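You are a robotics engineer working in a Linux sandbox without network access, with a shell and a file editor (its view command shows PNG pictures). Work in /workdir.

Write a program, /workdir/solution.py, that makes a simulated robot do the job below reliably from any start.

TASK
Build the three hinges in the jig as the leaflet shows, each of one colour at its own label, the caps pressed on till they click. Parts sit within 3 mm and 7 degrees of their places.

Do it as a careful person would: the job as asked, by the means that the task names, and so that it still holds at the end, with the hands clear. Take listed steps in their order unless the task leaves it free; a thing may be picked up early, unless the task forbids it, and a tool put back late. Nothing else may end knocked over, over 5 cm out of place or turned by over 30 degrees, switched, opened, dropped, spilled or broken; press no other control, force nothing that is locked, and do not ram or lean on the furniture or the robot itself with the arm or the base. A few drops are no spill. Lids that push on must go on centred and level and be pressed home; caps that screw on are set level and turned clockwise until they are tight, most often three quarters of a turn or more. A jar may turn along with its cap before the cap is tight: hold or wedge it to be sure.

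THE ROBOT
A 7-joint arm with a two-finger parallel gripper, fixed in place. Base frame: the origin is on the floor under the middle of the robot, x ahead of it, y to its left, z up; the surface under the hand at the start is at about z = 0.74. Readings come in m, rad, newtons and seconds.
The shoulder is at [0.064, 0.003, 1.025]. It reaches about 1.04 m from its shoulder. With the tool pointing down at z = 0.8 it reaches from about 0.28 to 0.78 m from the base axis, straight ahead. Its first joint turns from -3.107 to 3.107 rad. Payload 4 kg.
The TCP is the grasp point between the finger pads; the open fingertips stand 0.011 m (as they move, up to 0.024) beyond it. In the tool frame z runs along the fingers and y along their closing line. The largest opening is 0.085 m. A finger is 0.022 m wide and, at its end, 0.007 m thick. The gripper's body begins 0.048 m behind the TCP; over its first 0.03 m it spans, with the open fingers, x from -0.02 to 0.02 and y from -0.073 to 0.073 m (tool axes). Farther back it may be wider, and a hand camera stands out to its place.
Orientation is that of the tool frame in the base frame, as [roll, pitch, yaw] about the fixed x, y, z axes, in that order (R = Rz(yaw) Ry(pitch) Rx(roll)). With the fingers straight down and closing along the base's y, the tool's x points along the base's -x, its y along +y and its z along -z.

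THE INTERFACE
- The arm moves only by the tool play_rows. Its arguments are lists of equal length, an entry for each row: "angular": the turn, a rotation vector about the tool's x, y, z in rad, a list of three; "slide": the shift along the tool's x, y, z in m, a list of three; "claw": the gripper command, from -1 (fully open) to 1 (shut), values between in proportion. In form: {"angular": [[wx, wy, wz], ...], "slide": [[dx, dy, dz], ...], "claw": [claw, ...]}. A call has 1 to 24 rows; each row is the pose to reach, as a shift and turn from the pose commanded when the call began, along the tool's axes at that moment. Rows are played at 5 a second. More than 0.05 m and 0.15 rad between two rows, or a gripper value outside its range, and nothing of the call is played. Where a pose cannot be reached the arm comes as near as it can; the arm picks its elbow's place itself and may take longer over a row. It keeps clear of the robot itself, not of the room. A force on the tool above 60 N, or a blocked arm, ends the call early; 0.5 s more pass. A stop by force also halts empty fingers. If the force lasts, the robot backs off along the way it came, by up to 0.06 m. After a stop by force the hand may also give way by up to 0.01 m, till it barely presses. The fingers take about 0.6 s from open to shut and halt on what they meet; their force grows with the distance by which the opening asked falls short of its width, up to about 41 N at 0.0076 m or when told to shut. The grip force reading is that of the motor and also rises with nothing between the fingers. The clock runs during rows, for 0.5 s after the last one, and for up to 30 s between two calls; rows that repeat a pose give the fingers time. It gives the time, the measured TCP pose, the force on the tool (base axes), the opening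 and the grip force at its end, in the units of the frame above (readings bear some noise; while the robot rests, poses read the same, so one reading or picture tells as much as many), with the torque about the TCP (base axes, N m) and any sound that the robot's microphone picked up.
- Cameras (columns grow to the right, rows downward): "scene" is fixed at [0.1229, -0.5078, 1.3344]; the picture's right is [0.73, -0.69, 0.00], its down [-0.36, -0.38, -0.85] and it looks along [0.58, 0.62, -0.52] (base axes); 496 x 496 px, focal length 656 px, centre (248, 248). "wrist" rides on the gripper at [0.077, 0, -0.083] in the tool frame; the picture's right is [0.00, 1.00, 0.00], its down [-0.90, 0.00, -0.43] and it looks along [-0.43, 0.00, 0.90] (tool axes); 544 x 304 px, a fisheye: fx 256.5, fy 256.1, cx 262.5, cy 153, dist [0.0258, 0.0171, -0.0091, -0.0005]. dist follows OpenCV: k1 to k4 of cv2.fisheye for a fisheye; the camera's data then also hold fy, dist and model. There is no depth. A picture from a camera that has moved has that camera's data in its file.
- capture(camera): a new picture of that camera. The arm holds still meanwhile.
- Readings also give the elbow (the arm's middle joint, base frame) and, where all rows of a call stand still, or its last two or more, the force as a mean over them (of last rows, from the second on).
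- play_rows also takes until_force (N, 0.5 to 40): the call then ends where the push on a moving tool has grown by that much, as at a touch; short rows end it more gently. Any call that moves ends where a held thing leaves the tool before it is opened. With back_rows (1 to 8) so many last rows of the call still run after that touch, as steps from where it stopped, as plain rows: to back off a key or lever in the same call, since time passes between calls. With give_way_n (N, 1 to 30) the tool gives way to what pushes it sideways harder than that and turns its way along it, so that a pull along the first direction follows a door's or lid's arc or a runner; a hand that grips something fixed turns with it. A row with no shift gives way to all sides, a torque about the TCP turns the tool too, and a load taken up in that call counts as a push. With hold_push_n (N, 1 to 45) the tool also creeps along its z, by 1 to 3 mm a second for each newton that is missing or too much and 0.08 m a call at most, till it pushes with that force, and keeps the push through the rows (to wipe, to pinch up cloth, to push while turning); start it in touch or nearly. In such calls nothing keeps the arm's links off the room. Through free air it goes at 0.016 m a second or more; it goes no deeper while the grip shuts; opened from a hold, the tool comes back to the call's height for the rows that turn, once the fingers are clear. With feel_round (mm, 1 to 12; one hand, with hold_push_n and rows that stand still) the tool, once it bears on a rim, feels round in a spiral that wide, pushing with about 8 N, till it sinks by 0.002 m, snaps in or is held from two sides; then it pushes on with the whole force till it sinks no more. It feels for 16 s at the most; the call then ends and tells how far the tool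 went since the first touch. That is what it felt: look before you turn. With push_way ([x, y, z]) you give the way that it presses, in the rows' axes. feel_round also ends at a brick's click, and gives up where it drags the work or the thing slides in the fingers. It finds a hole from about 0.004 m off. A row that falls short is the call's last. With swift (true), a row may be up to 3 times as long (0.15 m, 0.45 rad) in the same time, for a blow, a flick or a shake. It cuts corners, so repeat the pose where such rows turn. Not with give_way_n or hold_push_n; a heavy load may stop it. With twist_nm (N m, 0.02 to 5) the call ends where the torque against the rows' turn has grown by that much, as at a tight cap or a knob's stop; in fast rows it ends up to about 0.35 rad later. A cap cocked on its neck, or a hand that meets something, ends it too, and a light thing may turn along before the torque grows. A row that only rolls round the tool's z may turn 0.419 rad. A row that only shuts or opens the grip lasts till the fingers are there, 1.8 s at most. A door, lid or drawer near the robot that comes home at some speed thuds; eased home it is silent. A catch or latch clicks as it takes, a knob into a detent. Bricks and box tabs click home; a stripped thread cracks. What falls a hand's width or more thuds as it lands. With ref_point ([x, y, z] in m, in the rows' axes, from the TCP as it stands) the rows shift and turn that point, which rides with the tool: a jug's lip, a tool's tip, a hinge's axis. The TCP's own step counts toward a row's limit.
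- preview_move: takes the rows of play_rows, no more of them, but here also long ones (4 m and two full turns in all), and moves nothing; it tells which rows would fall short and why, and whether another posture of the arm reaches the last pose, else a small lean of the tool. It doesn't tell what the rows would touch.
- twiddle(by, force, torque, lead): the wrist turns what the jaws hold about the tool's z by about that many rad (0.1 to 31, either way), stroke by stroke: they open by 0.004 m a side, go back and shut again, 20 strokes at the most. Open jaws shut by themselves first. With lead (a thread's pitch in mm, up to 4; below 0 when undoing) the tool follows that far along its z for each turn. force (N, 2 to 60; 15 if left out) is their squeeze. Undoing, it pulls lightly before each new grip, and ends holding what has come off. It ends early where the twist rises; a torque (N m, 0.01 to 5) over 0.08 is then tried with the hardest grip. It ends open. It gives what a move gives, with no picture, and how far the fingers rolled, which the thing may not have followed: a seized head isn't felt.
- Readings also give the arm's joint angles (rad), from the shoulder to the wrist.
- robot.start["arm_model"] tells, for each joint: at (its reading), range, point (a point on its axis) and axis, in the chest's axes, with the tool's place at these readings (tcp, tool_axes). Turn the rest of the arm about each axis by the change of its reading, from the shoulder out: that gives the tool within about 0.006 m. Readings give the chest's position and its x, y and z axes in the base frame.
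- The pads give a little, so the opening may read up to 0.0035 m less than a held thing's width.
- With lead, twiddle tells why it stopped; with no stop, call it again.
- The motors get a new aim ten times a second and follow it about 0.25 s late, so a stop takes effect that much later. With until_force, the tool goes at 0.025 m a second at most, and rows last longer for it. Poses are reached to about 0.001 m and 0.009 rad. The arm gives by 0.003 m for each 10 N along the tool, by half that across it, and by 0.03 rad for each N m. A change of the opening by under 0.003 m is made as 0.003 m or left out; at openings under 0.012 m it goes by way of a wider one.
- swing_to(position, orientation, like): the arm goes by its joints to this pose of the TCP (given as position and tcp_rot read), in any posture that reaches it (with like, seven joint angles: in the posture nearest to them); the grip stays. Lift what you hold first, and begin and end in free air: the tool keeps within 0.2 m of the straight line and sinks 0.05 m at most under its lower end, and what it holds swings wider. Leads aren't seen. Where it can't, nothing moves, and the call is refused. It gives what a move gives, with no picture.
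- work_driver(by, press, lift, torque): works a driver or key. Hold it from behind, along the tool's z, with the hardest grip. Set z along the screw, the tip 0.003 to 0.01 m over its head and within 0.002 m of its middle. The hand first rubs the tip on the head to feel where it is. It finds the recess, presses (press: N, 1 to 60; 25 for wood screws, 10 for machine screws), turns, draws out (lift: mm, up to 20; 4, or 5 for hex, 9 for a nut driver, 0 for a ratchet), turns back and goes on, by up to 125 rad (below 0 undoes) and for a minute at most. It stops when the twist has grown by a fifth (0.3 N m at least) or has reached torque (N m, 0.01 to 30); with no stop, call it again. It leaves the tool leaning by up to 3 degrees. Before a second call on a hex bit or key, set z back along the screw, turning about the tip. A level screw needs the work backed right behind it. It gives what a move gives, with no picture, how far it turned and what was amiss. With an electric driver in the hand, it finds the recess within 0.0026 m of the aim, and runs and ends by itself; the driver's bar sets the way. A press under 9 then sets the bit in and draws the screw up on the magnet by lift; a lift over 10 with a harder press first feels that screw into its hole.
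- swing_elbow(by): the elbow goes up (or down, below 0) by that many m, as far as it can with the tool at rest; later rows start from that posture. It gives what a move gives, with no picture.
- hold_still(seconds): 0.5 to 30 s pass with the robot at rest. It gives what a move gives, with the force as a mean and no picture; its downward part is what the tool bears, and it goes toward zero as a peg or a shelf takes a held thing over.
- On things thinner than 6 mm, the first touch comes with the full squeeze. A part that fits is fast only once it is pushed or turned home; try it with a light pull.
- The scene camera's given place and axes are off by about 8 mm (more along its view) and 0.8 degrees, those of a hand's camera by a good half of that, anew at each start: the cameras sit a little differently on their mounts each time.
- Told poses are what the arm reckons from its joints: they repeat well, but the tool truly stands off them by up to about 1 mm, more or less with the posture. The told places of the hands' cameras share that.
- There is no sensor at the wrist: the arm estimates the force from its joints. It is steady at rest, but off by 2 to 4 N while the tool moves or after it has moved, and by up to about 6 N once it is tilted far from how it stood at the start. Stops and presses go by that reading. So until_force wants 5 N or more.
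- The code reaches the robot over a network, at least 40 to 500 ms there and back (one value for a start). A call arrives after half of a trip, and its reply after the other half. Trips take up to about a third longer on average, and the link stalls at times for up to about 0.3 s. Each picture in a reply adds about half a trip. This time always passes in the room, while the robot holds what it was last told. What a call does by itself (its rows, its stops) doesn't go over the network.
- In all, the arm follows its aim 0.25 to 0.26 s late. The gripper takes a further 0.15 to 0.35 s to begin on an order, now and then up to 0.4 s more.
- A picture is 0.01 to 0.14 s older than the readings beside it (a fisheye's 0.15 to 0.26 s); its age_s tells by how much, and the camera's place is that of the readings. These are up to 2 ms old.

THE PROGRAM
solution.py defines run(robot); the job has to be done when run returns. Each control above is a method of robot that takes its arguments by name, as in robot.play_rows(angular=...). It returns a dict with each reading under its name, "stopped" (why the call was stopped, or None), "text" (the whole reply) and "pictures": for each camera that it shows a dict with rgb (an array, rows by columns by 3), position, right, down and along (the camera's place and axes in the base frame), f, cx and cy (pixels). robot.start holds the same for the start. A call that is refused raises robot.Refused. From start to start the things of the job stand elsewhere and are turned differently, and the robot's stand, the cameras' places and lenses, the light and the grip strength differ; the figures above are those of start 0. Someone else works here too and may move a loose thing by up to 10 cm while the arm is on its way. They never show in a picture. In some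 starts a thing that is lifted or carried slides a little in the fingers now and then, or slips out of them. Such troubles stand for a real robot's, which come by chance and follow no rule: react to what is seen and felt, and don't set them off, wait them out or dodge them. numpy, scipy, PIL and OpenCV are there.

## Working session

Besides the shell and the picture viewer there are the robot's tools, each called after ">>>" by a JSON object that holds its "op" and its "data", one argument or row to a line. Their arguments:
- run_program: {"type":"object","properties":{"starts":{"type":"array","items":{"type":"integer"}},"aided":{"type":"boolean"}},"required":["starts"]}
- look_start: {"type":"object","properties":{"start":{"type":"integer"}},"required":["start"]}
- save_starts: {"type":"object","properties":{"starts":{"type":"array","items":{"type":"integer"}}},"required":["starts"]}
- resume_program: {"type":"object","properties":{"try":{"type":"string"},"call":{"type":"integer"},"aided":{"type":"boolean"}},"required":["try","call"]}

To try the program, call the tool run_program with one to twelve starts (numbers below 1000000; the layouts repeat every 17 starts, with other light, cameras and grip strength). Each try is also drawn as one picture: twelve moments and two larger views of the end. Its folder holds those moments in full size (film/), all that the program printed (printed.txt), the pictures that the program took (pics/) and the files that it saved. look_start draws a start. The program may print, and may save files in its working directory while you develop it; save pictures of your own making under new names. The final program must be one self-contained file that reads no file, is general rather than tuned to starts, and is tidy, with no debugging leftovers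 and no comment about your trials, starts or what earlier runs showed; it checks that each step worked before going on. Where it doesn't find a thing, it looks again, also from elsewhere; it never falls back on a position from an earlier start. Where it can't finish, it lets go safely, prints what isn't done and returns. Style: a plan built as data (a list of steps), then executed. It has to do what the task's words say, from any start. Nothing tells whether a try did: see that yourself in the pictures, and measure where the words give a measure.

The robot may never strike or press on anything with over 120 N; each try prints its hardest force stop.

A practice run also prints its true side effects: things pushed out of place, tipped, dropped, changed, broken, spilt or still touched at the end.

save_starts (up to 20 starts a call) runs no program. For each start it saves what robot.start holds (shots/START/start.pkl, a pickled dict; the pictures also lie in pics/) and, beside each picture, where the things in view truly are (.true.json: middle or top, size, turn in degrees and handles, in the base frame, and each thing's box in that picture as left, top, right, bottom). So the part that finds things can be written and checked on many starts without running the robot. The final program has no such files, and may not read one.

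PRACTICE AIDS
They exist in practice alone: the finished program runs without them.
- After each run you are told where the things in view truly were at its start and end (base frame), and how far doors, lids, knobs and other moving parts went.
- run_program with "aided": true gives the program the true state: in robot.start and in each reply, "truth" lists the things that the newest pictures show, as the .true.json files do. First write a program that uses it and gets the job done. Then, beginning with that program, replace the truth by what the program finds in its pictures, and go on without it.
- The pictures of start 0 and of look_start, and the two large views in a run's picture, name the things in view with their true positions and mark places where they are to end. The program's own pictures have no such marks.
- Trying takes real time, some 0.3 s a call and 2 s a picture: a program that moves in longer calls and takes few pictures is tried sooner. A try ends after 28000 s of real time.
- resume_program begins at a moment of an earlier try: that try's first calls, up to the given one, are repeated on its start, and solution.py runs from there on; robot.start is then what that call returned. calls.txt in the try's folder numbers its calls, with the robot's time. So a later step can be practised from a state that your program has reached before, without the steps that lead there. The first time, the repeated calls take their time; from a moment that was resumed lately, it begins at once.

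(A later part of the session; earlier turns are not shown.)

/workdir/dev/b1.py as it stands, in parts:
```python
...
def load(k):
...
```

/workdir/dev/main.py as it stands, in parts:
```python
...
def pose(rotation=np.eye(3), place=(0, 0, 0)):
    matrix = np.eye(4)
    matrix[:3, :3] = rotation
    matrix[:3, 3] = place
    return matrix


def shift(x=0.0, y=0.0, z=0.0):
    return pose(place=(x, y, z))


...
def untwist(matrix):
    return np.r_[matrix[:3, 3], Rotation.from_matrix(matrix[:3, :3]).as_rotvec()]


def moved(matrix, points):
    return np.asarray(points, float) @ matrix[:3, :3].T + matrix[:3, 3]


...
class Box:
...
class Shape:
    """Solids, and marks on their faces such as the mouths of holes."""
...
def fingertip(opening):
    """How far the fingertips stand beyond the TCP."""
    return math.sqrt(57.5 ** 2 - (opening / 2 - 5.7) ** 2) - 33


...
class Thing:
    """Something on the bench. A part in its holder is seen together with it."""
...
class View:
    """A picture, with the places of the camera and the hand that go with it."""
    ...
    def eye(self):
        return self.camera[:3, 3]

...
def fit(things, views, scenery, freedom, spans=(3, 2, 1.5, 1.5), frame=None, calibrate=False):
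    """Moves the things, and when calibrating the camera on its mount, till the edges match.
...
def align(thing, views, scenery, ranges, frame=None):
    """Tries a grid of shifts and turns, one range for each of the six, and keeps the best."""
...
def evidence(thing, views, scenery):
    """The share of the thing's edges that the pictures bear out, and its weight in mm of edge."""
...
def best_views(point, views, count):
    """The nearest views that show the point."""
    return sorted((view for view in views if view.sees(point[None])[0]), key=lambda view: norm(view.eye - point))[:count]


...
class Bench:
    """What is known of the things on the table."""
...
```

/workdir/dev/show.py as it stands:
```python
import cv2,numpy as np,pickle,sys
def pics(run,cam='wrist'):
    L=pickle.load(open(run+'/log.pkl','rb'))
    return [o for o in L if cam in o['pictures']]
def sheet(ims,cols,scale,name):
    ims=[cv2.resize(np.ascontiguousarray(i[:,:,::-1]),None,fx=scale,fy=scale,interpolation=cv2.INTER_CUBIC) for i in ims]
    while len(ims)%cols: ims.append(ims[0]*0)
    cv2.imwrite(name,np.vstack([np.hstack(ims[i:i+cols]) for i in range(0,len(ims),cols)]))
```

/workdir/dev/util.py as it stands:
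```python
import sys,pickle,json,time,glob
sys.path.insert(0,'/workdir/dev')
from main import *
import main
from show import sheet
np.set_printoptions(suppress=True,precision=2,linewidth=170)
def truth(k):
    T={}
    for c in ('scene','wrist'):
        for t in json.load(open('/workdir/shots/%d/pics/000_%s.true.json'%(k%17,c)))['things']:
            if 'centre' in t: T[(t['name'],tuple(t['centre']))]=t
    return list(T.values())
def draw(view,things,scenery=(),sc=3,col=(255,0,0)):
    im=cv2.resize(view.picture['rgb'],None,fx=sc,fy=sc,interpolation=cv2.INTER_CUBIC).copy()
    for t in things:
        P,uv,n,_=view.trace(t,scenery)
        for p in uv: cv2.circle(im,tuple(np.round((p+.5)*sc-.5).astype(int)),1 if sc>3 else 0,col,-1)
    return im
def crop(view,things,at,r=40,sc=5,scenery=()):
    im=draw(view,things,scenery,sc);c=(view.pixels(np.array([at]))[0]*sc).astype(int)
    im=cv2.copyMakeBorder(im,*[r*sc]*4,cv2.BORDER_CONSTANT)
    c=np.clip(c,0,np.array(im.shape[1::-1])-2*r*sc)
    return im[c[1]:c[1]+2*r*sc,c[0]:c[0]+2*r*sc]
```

>>> {"op": "run_program", "data": {
  "starts": [9],
  "aided": true
}}

```text
start 9: the program ran to its end; ended at 624 s after 453 calls; force stops 0; side effects: none; picture: runs/012_start9/film.png
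truly, at the start (base frame, m): hinge jig middle [0.64, 0.23, 0.761], turned -90.0 degrees; square hinge leaf middle [0.634, 0.531, 0.768], turned -175.0 degrees; hinge pin middle [0.54, 0.39, 0.776], turned -90.0 degrees; bearing washer middle [0.54, 0.258, 0.761], turned -90.0 degrees; round hinge leaf middle [0.712, -0.02, 0.768], turned 147.0 degrees; square hinge leaf middle [0.505, 0.432, 0.768], turned 37.0 degrees; hinge pin middle [0.54, 0.348, 0.776], turned -90.0 degrees; bearing washer middle [0.54, 0.21, 0.761], turned -90.0 degrees; round hinge leaf middle [0.586, -0.003, 0.768], turned 147.0 degrees; square hinge leaf middle [0.683, 0.452, 0.768], turned -25.0 degrees; hinge pin middle [0.54, 0.306, 0.776], turned -90.0 degrees; bearing washer middle [0.54, 0.162, 0.761], turned -90.0 degrees; round hinge leaf middle [0.527, -0.056, 0.768], turned 160.0 degrees; hinge cap middle [0.54, 0.071, 0.762], turned -90.0 degrees; hinge cap middle [0.54, 0.028, 0.762], turned -90.0 degrees; hinge cap middle [0.54, 0.114, 0.762], turned -90.0 degrees
truly, at the end (base frame, m): hinge jig middle [0.64, 0.23, 0.761], turned -90.0 degrees; square hinge leaf middle [0.646, 0.317, 0.778], turned -90.0 degrees; bearing washer middle [0.646, 0.235, 0.798], turned -104.0 degrees; round hinge leaf middle [0.646, 0.35, 0.819], turned 91.0 degrees; square hinge leaf middle [0.646, 0.217, 0.778], turned -91.0 degrees; bearing washer middle [0.647, 0.335, 0.798], turned -88.0 degrees; round hinge leaf middle [0.646, 0.251, 0.819], turned 89.0 degrees; square hinge leaf middle [0.646, 0.117, 0.778], turned -90.0 degrees; bearing washer middle [0.646, 0.136, 0.798], turned -124.0 degrees; round hinge leaf middle [0.646, 0.151, 0.819], turned 89.0 degrees; hinge cap middle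 [0.631, 0.406, 0.759], turned -20.0 degrees; hinge cap middle [0.646, 0.236, 0.842], turned -75.0 degrees; hinge cap middle [0.646, 0.136, 0.842], turned -91.0 degrees; hinge kit board middle [0.61, 0.23, 0.753], turned -90.0 degrees
The three hinges are built.
```

```bash
cd /workdir; cut -c1-170 runs/012_start9/trace.txt
```

```text
[1]     swing_to None [] q [0.414, 0.293, -0.049, 1.58, 0.014, 1.272, -0.007]
[37]     swing_elbow None ['out of reach, approached as far as the arm can: row 1'] q [0.478, 0.771, -0.038, 1.272, 0.127, 1.096, 1.536]
[42]     swing_elbow None ['out of reach, approached as far as the arm can: row 1'] q [0.592, 0.777, 0.283, 1.271, -0.124, 1.101, -1.332]
[49]     swing_elbow None ['out of reach, approached as far as the arm can: row 1'] q [1.066, 0.628, 0.459, 1.922, 0.709, 0.375, -1.627]
[51] found 15 
[51] mount [-2.62 -1.08 -5.2  -4.5   3.53 -6.81] parts 15 holders 0
[51] ===== square leaf 0
[51] plan c1.5 g0.4 w18 r838 p25 h6 -> r726 p25 h90 jig
[55] locate [-0.29 -0.49  0.  ] e0.88 off [-0.2  0.7  0.9] tilt 0/0
[61] picked w 17.3 grip change [ 0.22  0.17 -0.46 -1.4   1.85 -3.79]
[65]     swing_elbow None ['out of reach, approached as far as the arm can: row 1'] q [0.18, 0.993, -0.276, 1.087, -0.22, 0.946, 1.372]
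[67] in hand foot [ 0.81  0.43 -0.85] turn [-3.69 -4.32 -4.87] e0.76 off [-0.1  0.1  1.8] tilt 0/0
[67] host shift [-0.01 -0.27  0.  ]
[72] lowered: foot off [ 0.3  -0.12  1.  ] force [1.2 0.8 2.7] w 17.3
[76] seat [ 0.38  0.19  0.    0.   -0.   -5.4 ] e0.94 off [0.3 0.3 0.9] tilt 0/0
[76] ===== square leaf 1
[76] plan c0.9 g0.7 w18 r645 p8 h24 -> r689 p8 h-104 jig
[80] locate [ 0.28 -0.26  0.  ] e0.67 off [0.7 0.7 0.9] tilt 0/0
[86] picked w 17.9 grip change [-0.15 -0.06 -0.01 -5.57  1.62  0.96]
[90]     swing_elbow None ['out of reach, approached as far as the arm can: row 1'] q [0.593, 1.056, 0.374, 0.85, -0.215, 1.365, -2.145]
[92] in hand foot [ 0.16  0.32 -0.73] turn [-0.5  -9.49 -3.61] e0.60 off [-0.   0.7  1.5] tilt 0/1
[92] host shift [-0.34  0.2   0.  ]
[97] lowered: foot off [ 0.35 -0.01  0.58] force [1.7 1.2 3.1] w 17.9
[101] seat [-0.06  0.08  0.    0.    0.   -6.91] e0.68 off [-0.   0.8  0.9] tilt 0/0
[101] ===== square leaf 2
[101] plan c1.4 g0.7 w18 r808 p16 h-11 -> r660 p16 h-76 jig
[105] locate [-0.35  0.06  0.  ] e0.64 off [0.4 1.1 0.9] tilt 0/0
[111] picked w 17.9 grip change [ 0.49 -0.56 -0.28  2.21  1.72 -0.99]
[116] in hand foot [ 0.04 -0.24 -0.34] turn [-0.46 -8.86  0.21] e0.55 off [-0.2  0.2  0.3] tilt 0/1
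[116] host shift [-0.29 -0.2   0.  ]
[121] lowered: foot off [-0.4   0.01  0.17] force [3.1 2.2 0.3] w 17.9
[125] seat [-0.07 -0.21 -0.   -0.   -0.    1.9 ] e0.72 off [-0.3  0.8  0.8] tilt 0/0
[125] ===== pin 0
[125] plan c0.4 g0.4 w8 r643 p-0 h60 -> r728 p0 h30 square leaf
[129] locate [ 0.12 -0.13 -0.  ] e0.63 off [0.4 0.9 2.4] tilt 0/0
[135] picked w 8.0 grip change [-0.45  0.37 -0.15 -0.99 -0.95  1.57]
[138] in hand foot [-0.79  0.48  1.83] turn [-0.58  0.77 -2.86] e0.70 off [-0.4  0.2  0.8] tilt 0/0
[138] host shift [-0.12  0.08  0.  ]
[143] lowered: foot off [-0.22 -0.33  0.21] force [2.9 0.7 0.8] w 8.0
[147] seat [ 0.26 -0.03 -0.    0.    0.    0.01] e0.68 off [-0.1  0.6  1.4] tilt 0/0
[147] ===== pin 1
[147] plan c0.4 g0.4 w8 r667 p-0 h45 -> r688 p0 h15 square leaf
[151] locate [ 0.09  0.03 -0.  ] e0.61 off [0.5 0.9 2.4] tilt 0/0
[157] picked w 8.0 grip change [-0.09  0.66 -0.63 -0.32 -4.79 -0.35]
[160] in hand foot [-0.38  0.32  0.16] turn [  4.84 -11.23   1.32] e0.58 off [0.7 1.3 1.5] tilt 0/1
[160] host shift [ 0.01 -0.22  0.  ]
[165] lowered: foot off [-0.    0.45  0.78] force [-0.4  2.6  2.7] w 8.0
[169] seat [ 0.09 -0.41 -0.    0.    0.    0.27] e0.62 off [0.5 0.5 1.4] tilt 0/0
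[169] ===== pin 2
[169] plan c0.4 g0.4 w8 r621 p-0 h30 -> r660 p0 h15 square leaf
[173] locate [ 0.21  0.14 -0.  ] e0.62 off [0.6 1.  2.4] tilt 0/0
[179] picked w 8.0 grip change [ 0.16  0.39 -0.11 -3.44  2.13 -6.47]
[182] in hand foot [-0.38  0.41  1.12] turn [-0.18 -7.56 -2.59] e0.76 off [0.5 0.8 1.5] tilt 0/0
[182] host shift [ 0.37 -0.19  0.  ]
[187] lowered: foot off [0.36 0.19 0.55] force [1.3 0.9 1. ] w 8.0
[191] seat [ 0.06 -0.3  -0.   -0.    0.    0.18] e0.44 off [-0.   0.6  1.3] tilt 0/0
[191] ===== washer 0
[191] plan c0.7 g0.7 w18 r580 p-0 h30 -> r729 p0 h30 pin
[195] locate [ 0.47 -0.3  -0.  ] e0.75 off [0.5 0.6 1.4] tilt 0/0
[201] picked w 17.9 grip change [-0.09  0.24 -0.32  6.1   2.76 -6.2 ]
[204] in hand foot [-0.26  0.41  0.56] turn [-0.45 -4.85 -1.68] e0.96 off [0.6 0.2 0.9] tilt 0/0
[204] host shift [-0.17 -0.08 -0.  ]
[209] lowered: foot off [-0.28  0.04 -0.62] force [2.5 0.4 0.6] w 17.9
[213] seat [-0.46  0.41  0.   -0.   -0.   -0.11] e0.65 off [0.2 0.7 1.4] tilt 0/0
[213] ===== washer 1
[213] plan c0.7 g0.7 w18 r599 p-0 h30 -> r688 p0 h15 pin
[217] locate [ 0.11 -0.14  0.  ] e0.74 off [0.3 0.7 1.4] tilt 0/0
[223] picked w 17.9 grip change [ 0.24  0.01 -0.11 -2.7   1.54 -4.82]
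[226] in hand foot [-0.11  0.34  0.17] turn [ 2.02  6.26 -2.72] e0.97 off [0.3 0.5 0.6] tilt 0/0
[226] host shift [ 0.53  0.22 -0.  ]
[231] lowered: foot off [ 0.53 -0.37 -0.1 ] force [1.4 0.2 0.5] w 17.9
[235] seat [ 0.11 -0.12 -0.    0.    0.   -0.02] e0.47 off [0.6 0.4 1.4] tilt 0/0
[235] ===== washer 2
[235] plan c0.7 g0.7 w18 r564 p0 h45 -> r660 p0 h15 pin
[239] locate [ 0.42 -0.22 -0.  ] e0.74 off [0.4 0.7 1.4] tilt 0/0
[245] picked w 17.6 grip change [-0.4  -0.23 -0.75  5.5   3.07 -1.06]
[248] in hand foot [-0.33 -0.01  0.24] turn [-1.4  -2.58  0.05] e0.98 off [-0.2 -0.2  0.6] tilt 0/0
[248] host shift [ 0.5  -0.06  0.  ]
[253] lowered: foot off [0.3  0.43 0.1 ] force [1.7 0.2 0.8] w 17.6
[257] seat [ 0.73  0.32 -0.    0.    0.   -0.14] e0.60 off [0.5 1.1 1.3] tilt 0/0
[257] ===== round leaf 0
[257] plan c0.5 g0.4 w18 r725 p-0 h-33 -> r729 p-0 h-90 pin
[261] locate [ 0.5  -0.35  0.  ] e0.76 off [0.  0.7 0.9] tilt 0/0
[267] picked w 17.3 grip change [-0.23 -0.43  0.11 -3.32 -3.48  5.46]
[270] in hand foot [ 0.44 -0.05 -1.28] turn [ -2.88 -16.07   6.13] e0.87 off [0.3 0.1 2.3] tilt 0/1
[270] host shift [-0.45  0.28  0.  ]
[275] lowered: foot off [-0.18 -0.19  1.14] force [1.3 0.5 2.6] w 17.3
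[279] seat [ 1.12  0.68  0.   -0.    0.   -2.12] e0.70 off [0.1 1.2 0.9] tilt 2/0
[279] ===== round leaf 1
[279] plan c0.5 g0.4 w18 r599 p-0 h-33 -> r688 p-0 h-90 pin
[283] locate [ 0.57 -0.05  0.  ] e0.79 off [0.2 0.6 0.9] tilt 0/0
[289] picked w 17.3 grip change [ 0.25 -0.11 -0.73 -3.02 -7.35 -2.68]
[294] in hand foot [-0.02  0.26 -0.47] turn [ -2.27 -15.91   5.3 ] e0.85 off [-0.   0.5  1.9] tilt 1/1
[294] host shift [-0.23  0.38  0.  ]
[299] lowered: foot off [0.15 0.26 0.47] force [2.4 0.2 0.4] w 17.3
[303] seat [  1.36   0.05   0.    -0.     0.   -18.88] e0.62 off [-0.4  0.4  0.9] tilt 2/0
[303] ===== round leaf 2
[303] plan c0.5 g0.4 w18 r545 p-0 h-20 -> r660 p-0 h-90 pin
[307] locate [ 0.06 -0.12 -0.  ] e0.75 off [0.4 0.8 0.9] tilt 0/0
[313] picked w 17.3 grip change [ 0.12 -0.21  0.01 -0.19 -0.81 -0.09]
[316] in hand foot [-0.11 -0.03 -0.19] turn [  3.89 -13.89  -8.9 ] e0.78 off [0.3 0.3 1.3] tilt 0/1
[316] host shift [0.15 0.22 0.  ]
[321] lowered: foot off [-0.13  0.03  0.34] force [1.6 2.1 0.4] w 17.3
[325] seat [ 1.47 -0.34  0.   -0.    0.   -2.56] e0.71 off [0.2 1.6 0.8] tilt 2/0
[325] ===== cap 0
[325] plan c0.8 g0.7 w18 r545 p-0 h60 -> r728 p0 h30 round leaf
[329] locate [0.16 0.06 0.  ] e0.43 off [0.1 0.3 1.2] tilt 0/0
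[335] picked w 17.6 grip change [-0.37 -0.09  0.46 -0.43  1.17 -0.44]
[340] in hand foot [ 1.88  0.04 -2.91] turn [-0.35 15.03  1.35] e0.68 off [1.6 1.4 3.5] tilt 0/1
[340] host shift [0.15 0.17 0.  ]
[345]     play_rows stopped in row 3: the force on the tool changed by as much as was asked; the commanded pose now lies on the row's line, as far along as the tool got [
[345] lowered: foot off [ 0.26 -0.1  10.11] force [0.9 0.6 1.8] w 17.6
[369]     play_rows stopped in row 2: the arm was blocked; the commanded pose is now the measured one ['stopped in row 2: the arm was blocked; the commanded pose is now t
[386] press False moved [ 7.1  8.9 37.5] force [ 0.3 -0.3 -0.3]
[390] seat [ 0.23  0.46  0.   -0.    0.   -0.23] e0.43 off [ 15.  -69.9  83.5] tilt 94/0
[390] ===== cap 1
[390] plan c0.7 g0.7 w18 r541 p0 h0 -> r688 p0 h15 round leaf
[394] locate [-0.13 -0.58  0.  ] e0.68 off [0.1 0.2 1.2] tilt 0/0
[400] picked w 17.9 grip change [-0.55  0.76  0.36  4.81 -7.59 -0.05]
[403] in hand foot [ 0.23  0.77 -0.42] turn [-3.61 18.05 10.16] e0.87 off [0.2 1.  0.7] tilt 1/1
[403] host shift [ 0.22 -0.04 -0.  ]
[408] lowered: foot off [ 0.23 -0.02  1.21] force [ 2.  -1.1  3.4] w 17.9
[418]     play_rows None ['heard: snap'] q 
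[419] press True moved [-0.1  0.  -1.7] force [1.7 0.3 0.6]
[423] seat [-0.25 -0.18  0.   -0.   -0.   -0.03] e0.61 off [0.2 0.6 0.5] tilt 0/0
[423] ===== cap 2
[423] plan c0.7 g0.7 w18 r552 p0 h15 -> r661 p0 h15 round leaf
[427] locate [ 0.31 -0.37 -0.  ] e0.73 off [0.2 0.4 1.2] tilt 0/0
[433] picked w 17.6 grip change [-0.77  0.18 -0.35  7.13  6.07  4.89]
[436] in hand foot [ 1.1   0.19 -1.16] turn [-0.71 22.21  4.68] e0.93 off [0.9 1.  2.4] tilt 1/1
[436] host shift [ 0.19 -0.22 -0.  ]
[441] lowered: foot off [0.54 0.3  2.3 ] force [0.5 0.7 3.5] w 17.6
[447]     play_rows None ['heard: snap'] q 
[448] press True moved [-0.8  0.  -1.2] force [ 2.2 -0.1  3.5]
[452] seat [-0.55 -0.6   0.    0.   -0.   -0.15] e0.66 off [-0.2  0.4  0.5] tilt 0/0
[453] real time 666.8972237110138
```

View /workdir/runs/012_start9/film.png

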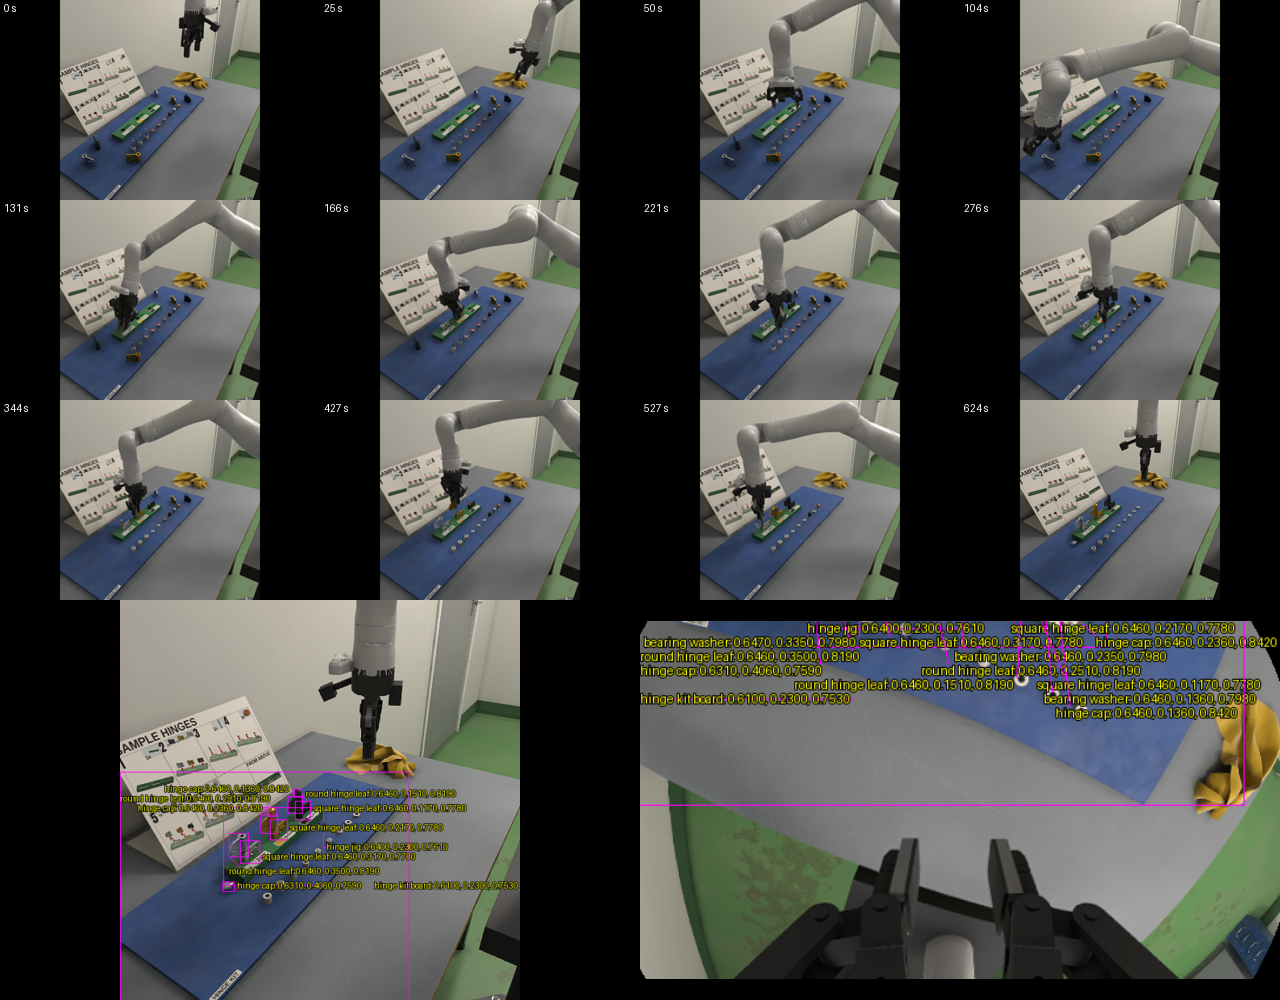

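```bash
cd /workdir; cat > dev/lg.py <<'EOF'
from util import *
def LOG(run): return pickle.load(open(glob.glob('/workdir/runs/'+run+'*')[0]+'/log.pkl','rb'))
def view(o): return View(o['picture'],o['mount'] if o['mount'] is not None else np.eye(4),o['opening'],1.5)
def steps(L,a,b):
    for o in L:
        if 'reply' in o and a<=o['n']<=b:
            r=o['reply'];print(o['n'],o['call'][:4],(np.array(r['position'])*1e3).round(1),np.round(r['force'],1),np.round(np.array(r['tcp_rot'])*1e3),'w%.1f'%(r['gripper_width']*1e3),[l[:60] for l in r['text'].split('\n') if 'heard' in l or 'stopped' in l] or '')
def restore(st):
    b=Bench();bp,lo,hi=st['board'];b.board=Thing('board',bp,shape=Shape([Box(*zip(lo,hi))],spacing=20));b.jig=Thing('jig',st['jig']);b.leaflet=Thing('leaflet',st['leaflet'])
    def T(d):
        t=Thing(d['kind'],d['pose'],d['holder']);t.paint,t.hinge,t.placed=d['paint'],d['hinge'],d['placed'];return t
    b.parts=[T(d) for d in st['parts']];b.holders=[T(d) for d in st['holders']];b.labels=st['labels'];b.clutter=st['clutter'];return b
EOF
cat > dev/x1.py <<'EOF'
from lg import *
L=LOG('012_start9');ims=[]
for o in L:
    if o.get('tag')=='grip' and o['n'] in (67,138,270,340,403,436):
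        v=view(o);t=Thing(o['part'][0],o['prior']);c=moved(t.pose,(0,0,2))
        ims.append(crop(v,[t],c,60,4))
sheet(ims,3,1,'tmp/a.png')
steps(L,344,352);steps(L,407,419);steps(L,440,448)
EOF
python dev/x1.py; python - <<'EOF'
import pickle
L=pickle.load(open('/workdir/runs/012_start9/log.pkl','rb'))
print([o['reply']['text'] for o in L if o['n']==345 and 'reply' in o][0][:700])
EOF
```

```text
344 play [644.8 335.2 871.5] [0.3 0.6 2.7] [3142.   12.  515.] w17.6 
345 play [645.3 335.3 871.5] [0.9 0.6 1.8] [3140.    9.  515.] w17.6 ['stopped in row 3: the force on the tool changed by as much a']
346 play [645.3 335.1 871.2] [0.5 0.3 3.7] [3140.    7.  515.] w17.6 
347 play [645.5 335.  871.2] [0.3 0.  6.6] [3140.    5.  515.] w17.6 
348 play [645.7 335.5 871.3] [-0.2 -0.7  9. ] [3138.    4.  513.] w17.6 
349 play [645.8 335.3 871.2] [-0.4 -0.6 11.1] [3136.    7.  513.] w17.6 
350 play [646.  335.6 871.2] [-0.3 -0.6 13. ] [-3140.     9.   513.] w17.6 
351 play [645.7 335.4 871.1] [-0.3 -0.7 15.2] [3140.    9.  520.] w17.6 
352 play [645.7 335.2 871. ] [-0.5 -0.8 16.9] [3140.    7.  520.] w17.6 
407 play [646.6 236.6 872.6] [0.9 0.  0.7] [-3135.    26.   267.] w17.9 
408 play [647.  236.1 865.4] [ 2.  -1.1  3.4] [-3137.    24.   265.] w17.9 
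409 play [647.1 236.4 865.3] [ 2.2 -1.2  5.3] [-3137.    23.   265.] w17.9 
410 play [647.1 236.3 865.2] [ 2.4 -1.   8.2] [-3136.    19.   265.] w17.9 
411 play [647.3 236.4 865.1] [ 1.9 -1.1 10.6] [-3136.    19.   265.] w17.9 
412 play [647.5 236.3 865. ] [ 2.3 -1.8 13.4] [-3133.    21.   265.] w17.9 
413 play [647.8 236.4 864.8] [ 2.2 -1.8 15.7] [-3131.    19.   265.] w17.9 
414 play [647.8 236.4 864.8] [ 1.8 -0.8 17.5] [-3138.    21.   263.] w17.9 
415 play [647.9 236.6 864.7] [ 1.5 -1.  20.1] [-3138.    19.   263.] w17.9 
416 play [647.7 236.5 864.6] [ 1.1 -0.8 22.1] [-3135.    21.   273.] w17.9 
417 play [647.4 236.7 864.6] [ 1.6  1.  22.6] [-3142.    24.   264.] w17.9 
418 play [647.1 236.4 863.4] [ 0.9  0.4 24.9] [-3136.    21.   264.] w17.9 ['heard: snap']
419 play [646.9 236.1 863.7] [1.7 0.3 0.6] [-3135.    23.   267.] w17.9 
440 play [645.9 136.9 873. ] [1.6 2.2 1.5] [-3137.    19.   252.] w17.6 
441 play [646.4 136.5 866.4] [0.5 0.7 3.5] [-3138.    18.   249.] w17.6 
442 play [646.5 136.4 866.2] [0.5 0.6 6.2] [-3138.    14.   250.] w17.6 
443 play [646.5 136.3 866.1] [0.4 0.6 8.6] [-3138.    12.   250.] w17.6 
444 play [646.8 136.4 866. ] [ 0.1  0.5 11.4] [-3138.    12.   250.] w17.6 
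445 play [647.5 136.8 866. ] [-0.4  0.2 13.6] [-3138.    21.   250.] w17.6 
446 play [647.6 137.  865.9] [-0.6  0.3 16.2] [-3138.    19.   250.] w17.6 
447 play [647.2 136.7 864.9] [ 0.1  0.6 17. ] [-3138.    16.   249.] w17.6 ['heard: snap']
448 play [645.6 136.5 865.2] [ 2.2 -0.1  3.5] [-3138.    14.   246.] w17.6 
t: 498.6
position: [0.6453, 0.3353, 0.8715]
tcp_rot: [3.14, 0.009, 0.515]
force: [0.9, 0.6, 1.8]
wrist_torque: [-0.19, 0.17, 0.09]
gripper_width: 0.0176
gripper_force: 35.1
joint angles: [0.457, 1.07, -0.22, 0.667, 0.197, 1.426, -0.08]
elbow: [0.3931, 0.1579, 1.228]
joints allow a turn about the tool's z of: [3.142, -3.316]
chest position: [-0.0001, -0.0001, 1.0248]
chest axes: [[1.0, 0.0, 0.0], [0.0, 1.0, 0.0], [0.0, 0.0, 1.0]]
stopped in row 3: the force on the tool changed by as much as was asked; the commanded pose now lies on the row's line, as far along as the tool got
```

View /workdir/tmp/a.png

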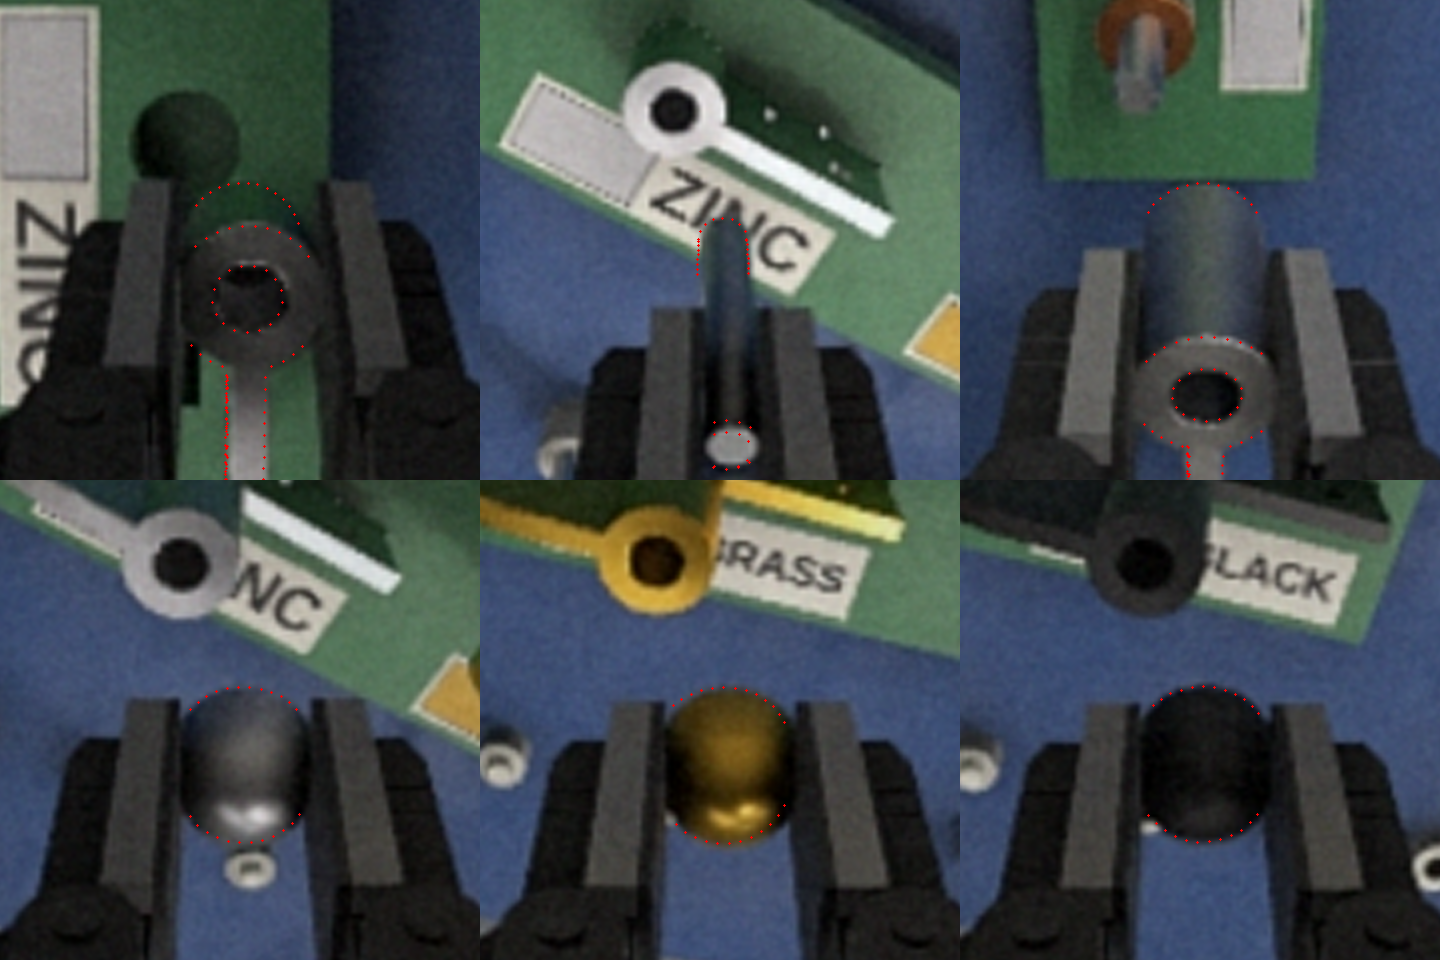

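```bash
cd /workdir; cat > dev/x2.py <<'EOF'
from lg import *
L=LOG('012_start9')
steps(L,364,370)
print('holders: with part (full, bare) ; afterwards')
for o in L:
    if o.get('tag')=='locate' and o['part'][2]:
        v=view(o);t=Thing(*o['part']);h=Thing(t.kind+' holder',t.pose)
        later=[view(p) for p in L if p.get('tag')=='look' and p['n']>o['n']+8];later=best_views(t.middle,later,1)
        print(t.kind,np.r_[evidence(t,[v],[]),evidence(h,[v],[])],np.r_[evidence(t,later,[]),evidence(h,later,[])],norm(later[0].eye-t.middle).round() if later else '')
print('in hand')
for o in L:
    if o.get('tag')=='grip':
        v=view(o);out=[];pads=v.tool@shift(z=fingertip(o['opening'])-5)
        for fr,al in (((.6,.4,.2,.005,.01,.02),None),((.01,.4,3,.005,.08,.02),(0,0,6,0,.13,0))):
            t=Thing(o['part'][0],o['prior'])
            if al: align(t,[v],[],al,pads)
            fit([t],[v],[],fr,(3,2,2,1.5),pads)
            out+=[untwist(inv(pads)@t.pose@inv(o['prior'])@pads)*[1,1,1,1e3,1e3,1e3],'e%.2f'%evidence(t,[v],[]).share]
        print(o['part'][0][:6],*[x if isinstance(x,str) else x.round(1) for x in out])
EOF
python dev/x2.py
```

```text
364 play [645.4 336.2 861.6] [ 3.8  4.6 31.3] [3136.    3.  515.] w17.6 
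365 play [645.9 335.8 861.5] [ 3.8  5.1 33.6] [-3138.     2.   517.] w17.6 
366 play [645.9 336.2 861.2] [ 5.6  4.7 35.7] [-3138.     5.   510.] w17.6 
367 play [645.7 336.4 861.2] [ 4.9  6.5 38.3] [3140.    5.  513.] w17.6 
368 play [645.9 336.3 861.2] [ 4.6  6.1 40.7] [3138.    3.  513.] w17.6 
369 play [646.9 336.5 861.5] [ 1.7 -0.2  1.9] [-3140.     7.   515.] w17.6 ['stopped in row 2: the arm was blocked; the commanded pose is']
370 play [646.5 336.4 861.4] [2.2 0.8 4.2] [-3140.     4.   515.] w17.6 
holders: with part (full, bare) ; afterwards
pin [ 0.63 99.34  0.52 42.13] [  0.49  65.63   0.96 103.64] 170.0
pin [ 0.61 93.37  0.54 44.45] [  0.47  59.98   0.92 100.32] 186.0
pin [ 0.62 96.17  0.52 42.35] [ 0.43 51.44  0.79 79.92] 163.0
washer [ 0.75 81.27  0.23  0.86] [  0.1  -15.11   0.22  -0.32] 176.0
washer [ 0.74 81.46  0.22  0.36] [0.26 6.59 0.28 6.06] 179.0
washer [ 0.74 80.38  0.22 -0.29] [  0.1  -15.13   0.25   2.08] 175.0
cap [ 0.43 22.67  0.22  0.56] [ 0.49 28.95  0.83 74.9 ] 187.0
cap [ 0.68 49.89  0.34 14.42] [ 0.42 25.39  0.73 63.09] 213.0
cap [ 0.73 56.    0.29  8.99] [ 0.46 28.76  0.74 65.14] 307.0
in hand
square [ 0.3  0.3 -0.1 -2.8 -6.5 -3.9] e0.75 [  0.    0.3   0.1  -3.2 -18.9  -3.8] e0.74
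square [-0.1  0.3 -0.1 -0.  -3.5 -1.9] e0.59 [  0.    0.3  -0.4  -0.3 -18.7  -4.9] e0.59
square [ 0.1 -0.2 -0.1 -1.2 -4.8 -0.1] e0.55 [  0.   -0.3  -0.1   0.  -17.1   2.2] e0.54
pin [ 0.5  0.4  0.1  0.2 -8.3  1.1] e0.69 [-0.   0.5  0.7  0.8 -9.2  0.7] e0.72
pin [ 0.1  0.4  0.   1.7 -7.1  0.3] e0.55 [ -0.    0.4   0.2   2.2 -11.1   0.4] e0.56
pin [ 0.7  0.4  0.1  0.4 -9.7  0.4] e0.76 [-0.   0.4  1.   0.3 -9.1 -0.2] e0.77
washer [0.1 0.4 0.  0.  0.7 0.1] e0.95 [-0.   0.4  0.2 -0.  -1.   0.1] e0.95
washer [-0.   0.4  0.   0.2  2.5 -0.2] e0.97 [-0.   0.4 -0.   0.2  9.2 -0.2] e0.97
washer [-0.1 -0.   0.  -0.1  0.3  0. ] e0.98 [-0.  -0.  -0.2 -0.1  3.8  0. ] e0.97
round  [ -0.2  -0.1  -0.1  -0.2 -12.3   4.8] e0.82 [  0.   -0.1  -0.5  -0.2 -23.    5.1] e0.82
round  [-0.   0.2 -0.  -0.6 -8.8  5.3] e0.83 [  0.    0.2  -0.1  -0.9 -16.5   5.2] e0.84
round  [ 0.1  0.1 -0.   1.  -8.5 -7.4] e0.78 [  0.    0.1   0.    1.3 -13.7  -7.5] e0.78
cap [-0.2  0.  -0.1 -0.   1.6  0. ] e0.58 [ -0.    0.   -0.6  -0.1 116.7   0.1] e0.67
cap [-0.2  0.8 -0.1 -0.2  1.1  0.9] e0.85 [-0.   0.9 -0.4 -0.2 63.7  1.6] e0.92
cap [ 0.1  0.2 -0.1 -0.1  2.5  0.2] e0.86 [ 0.   0.2 -0.2 -0.1 82.7  0.3] e0.91
```

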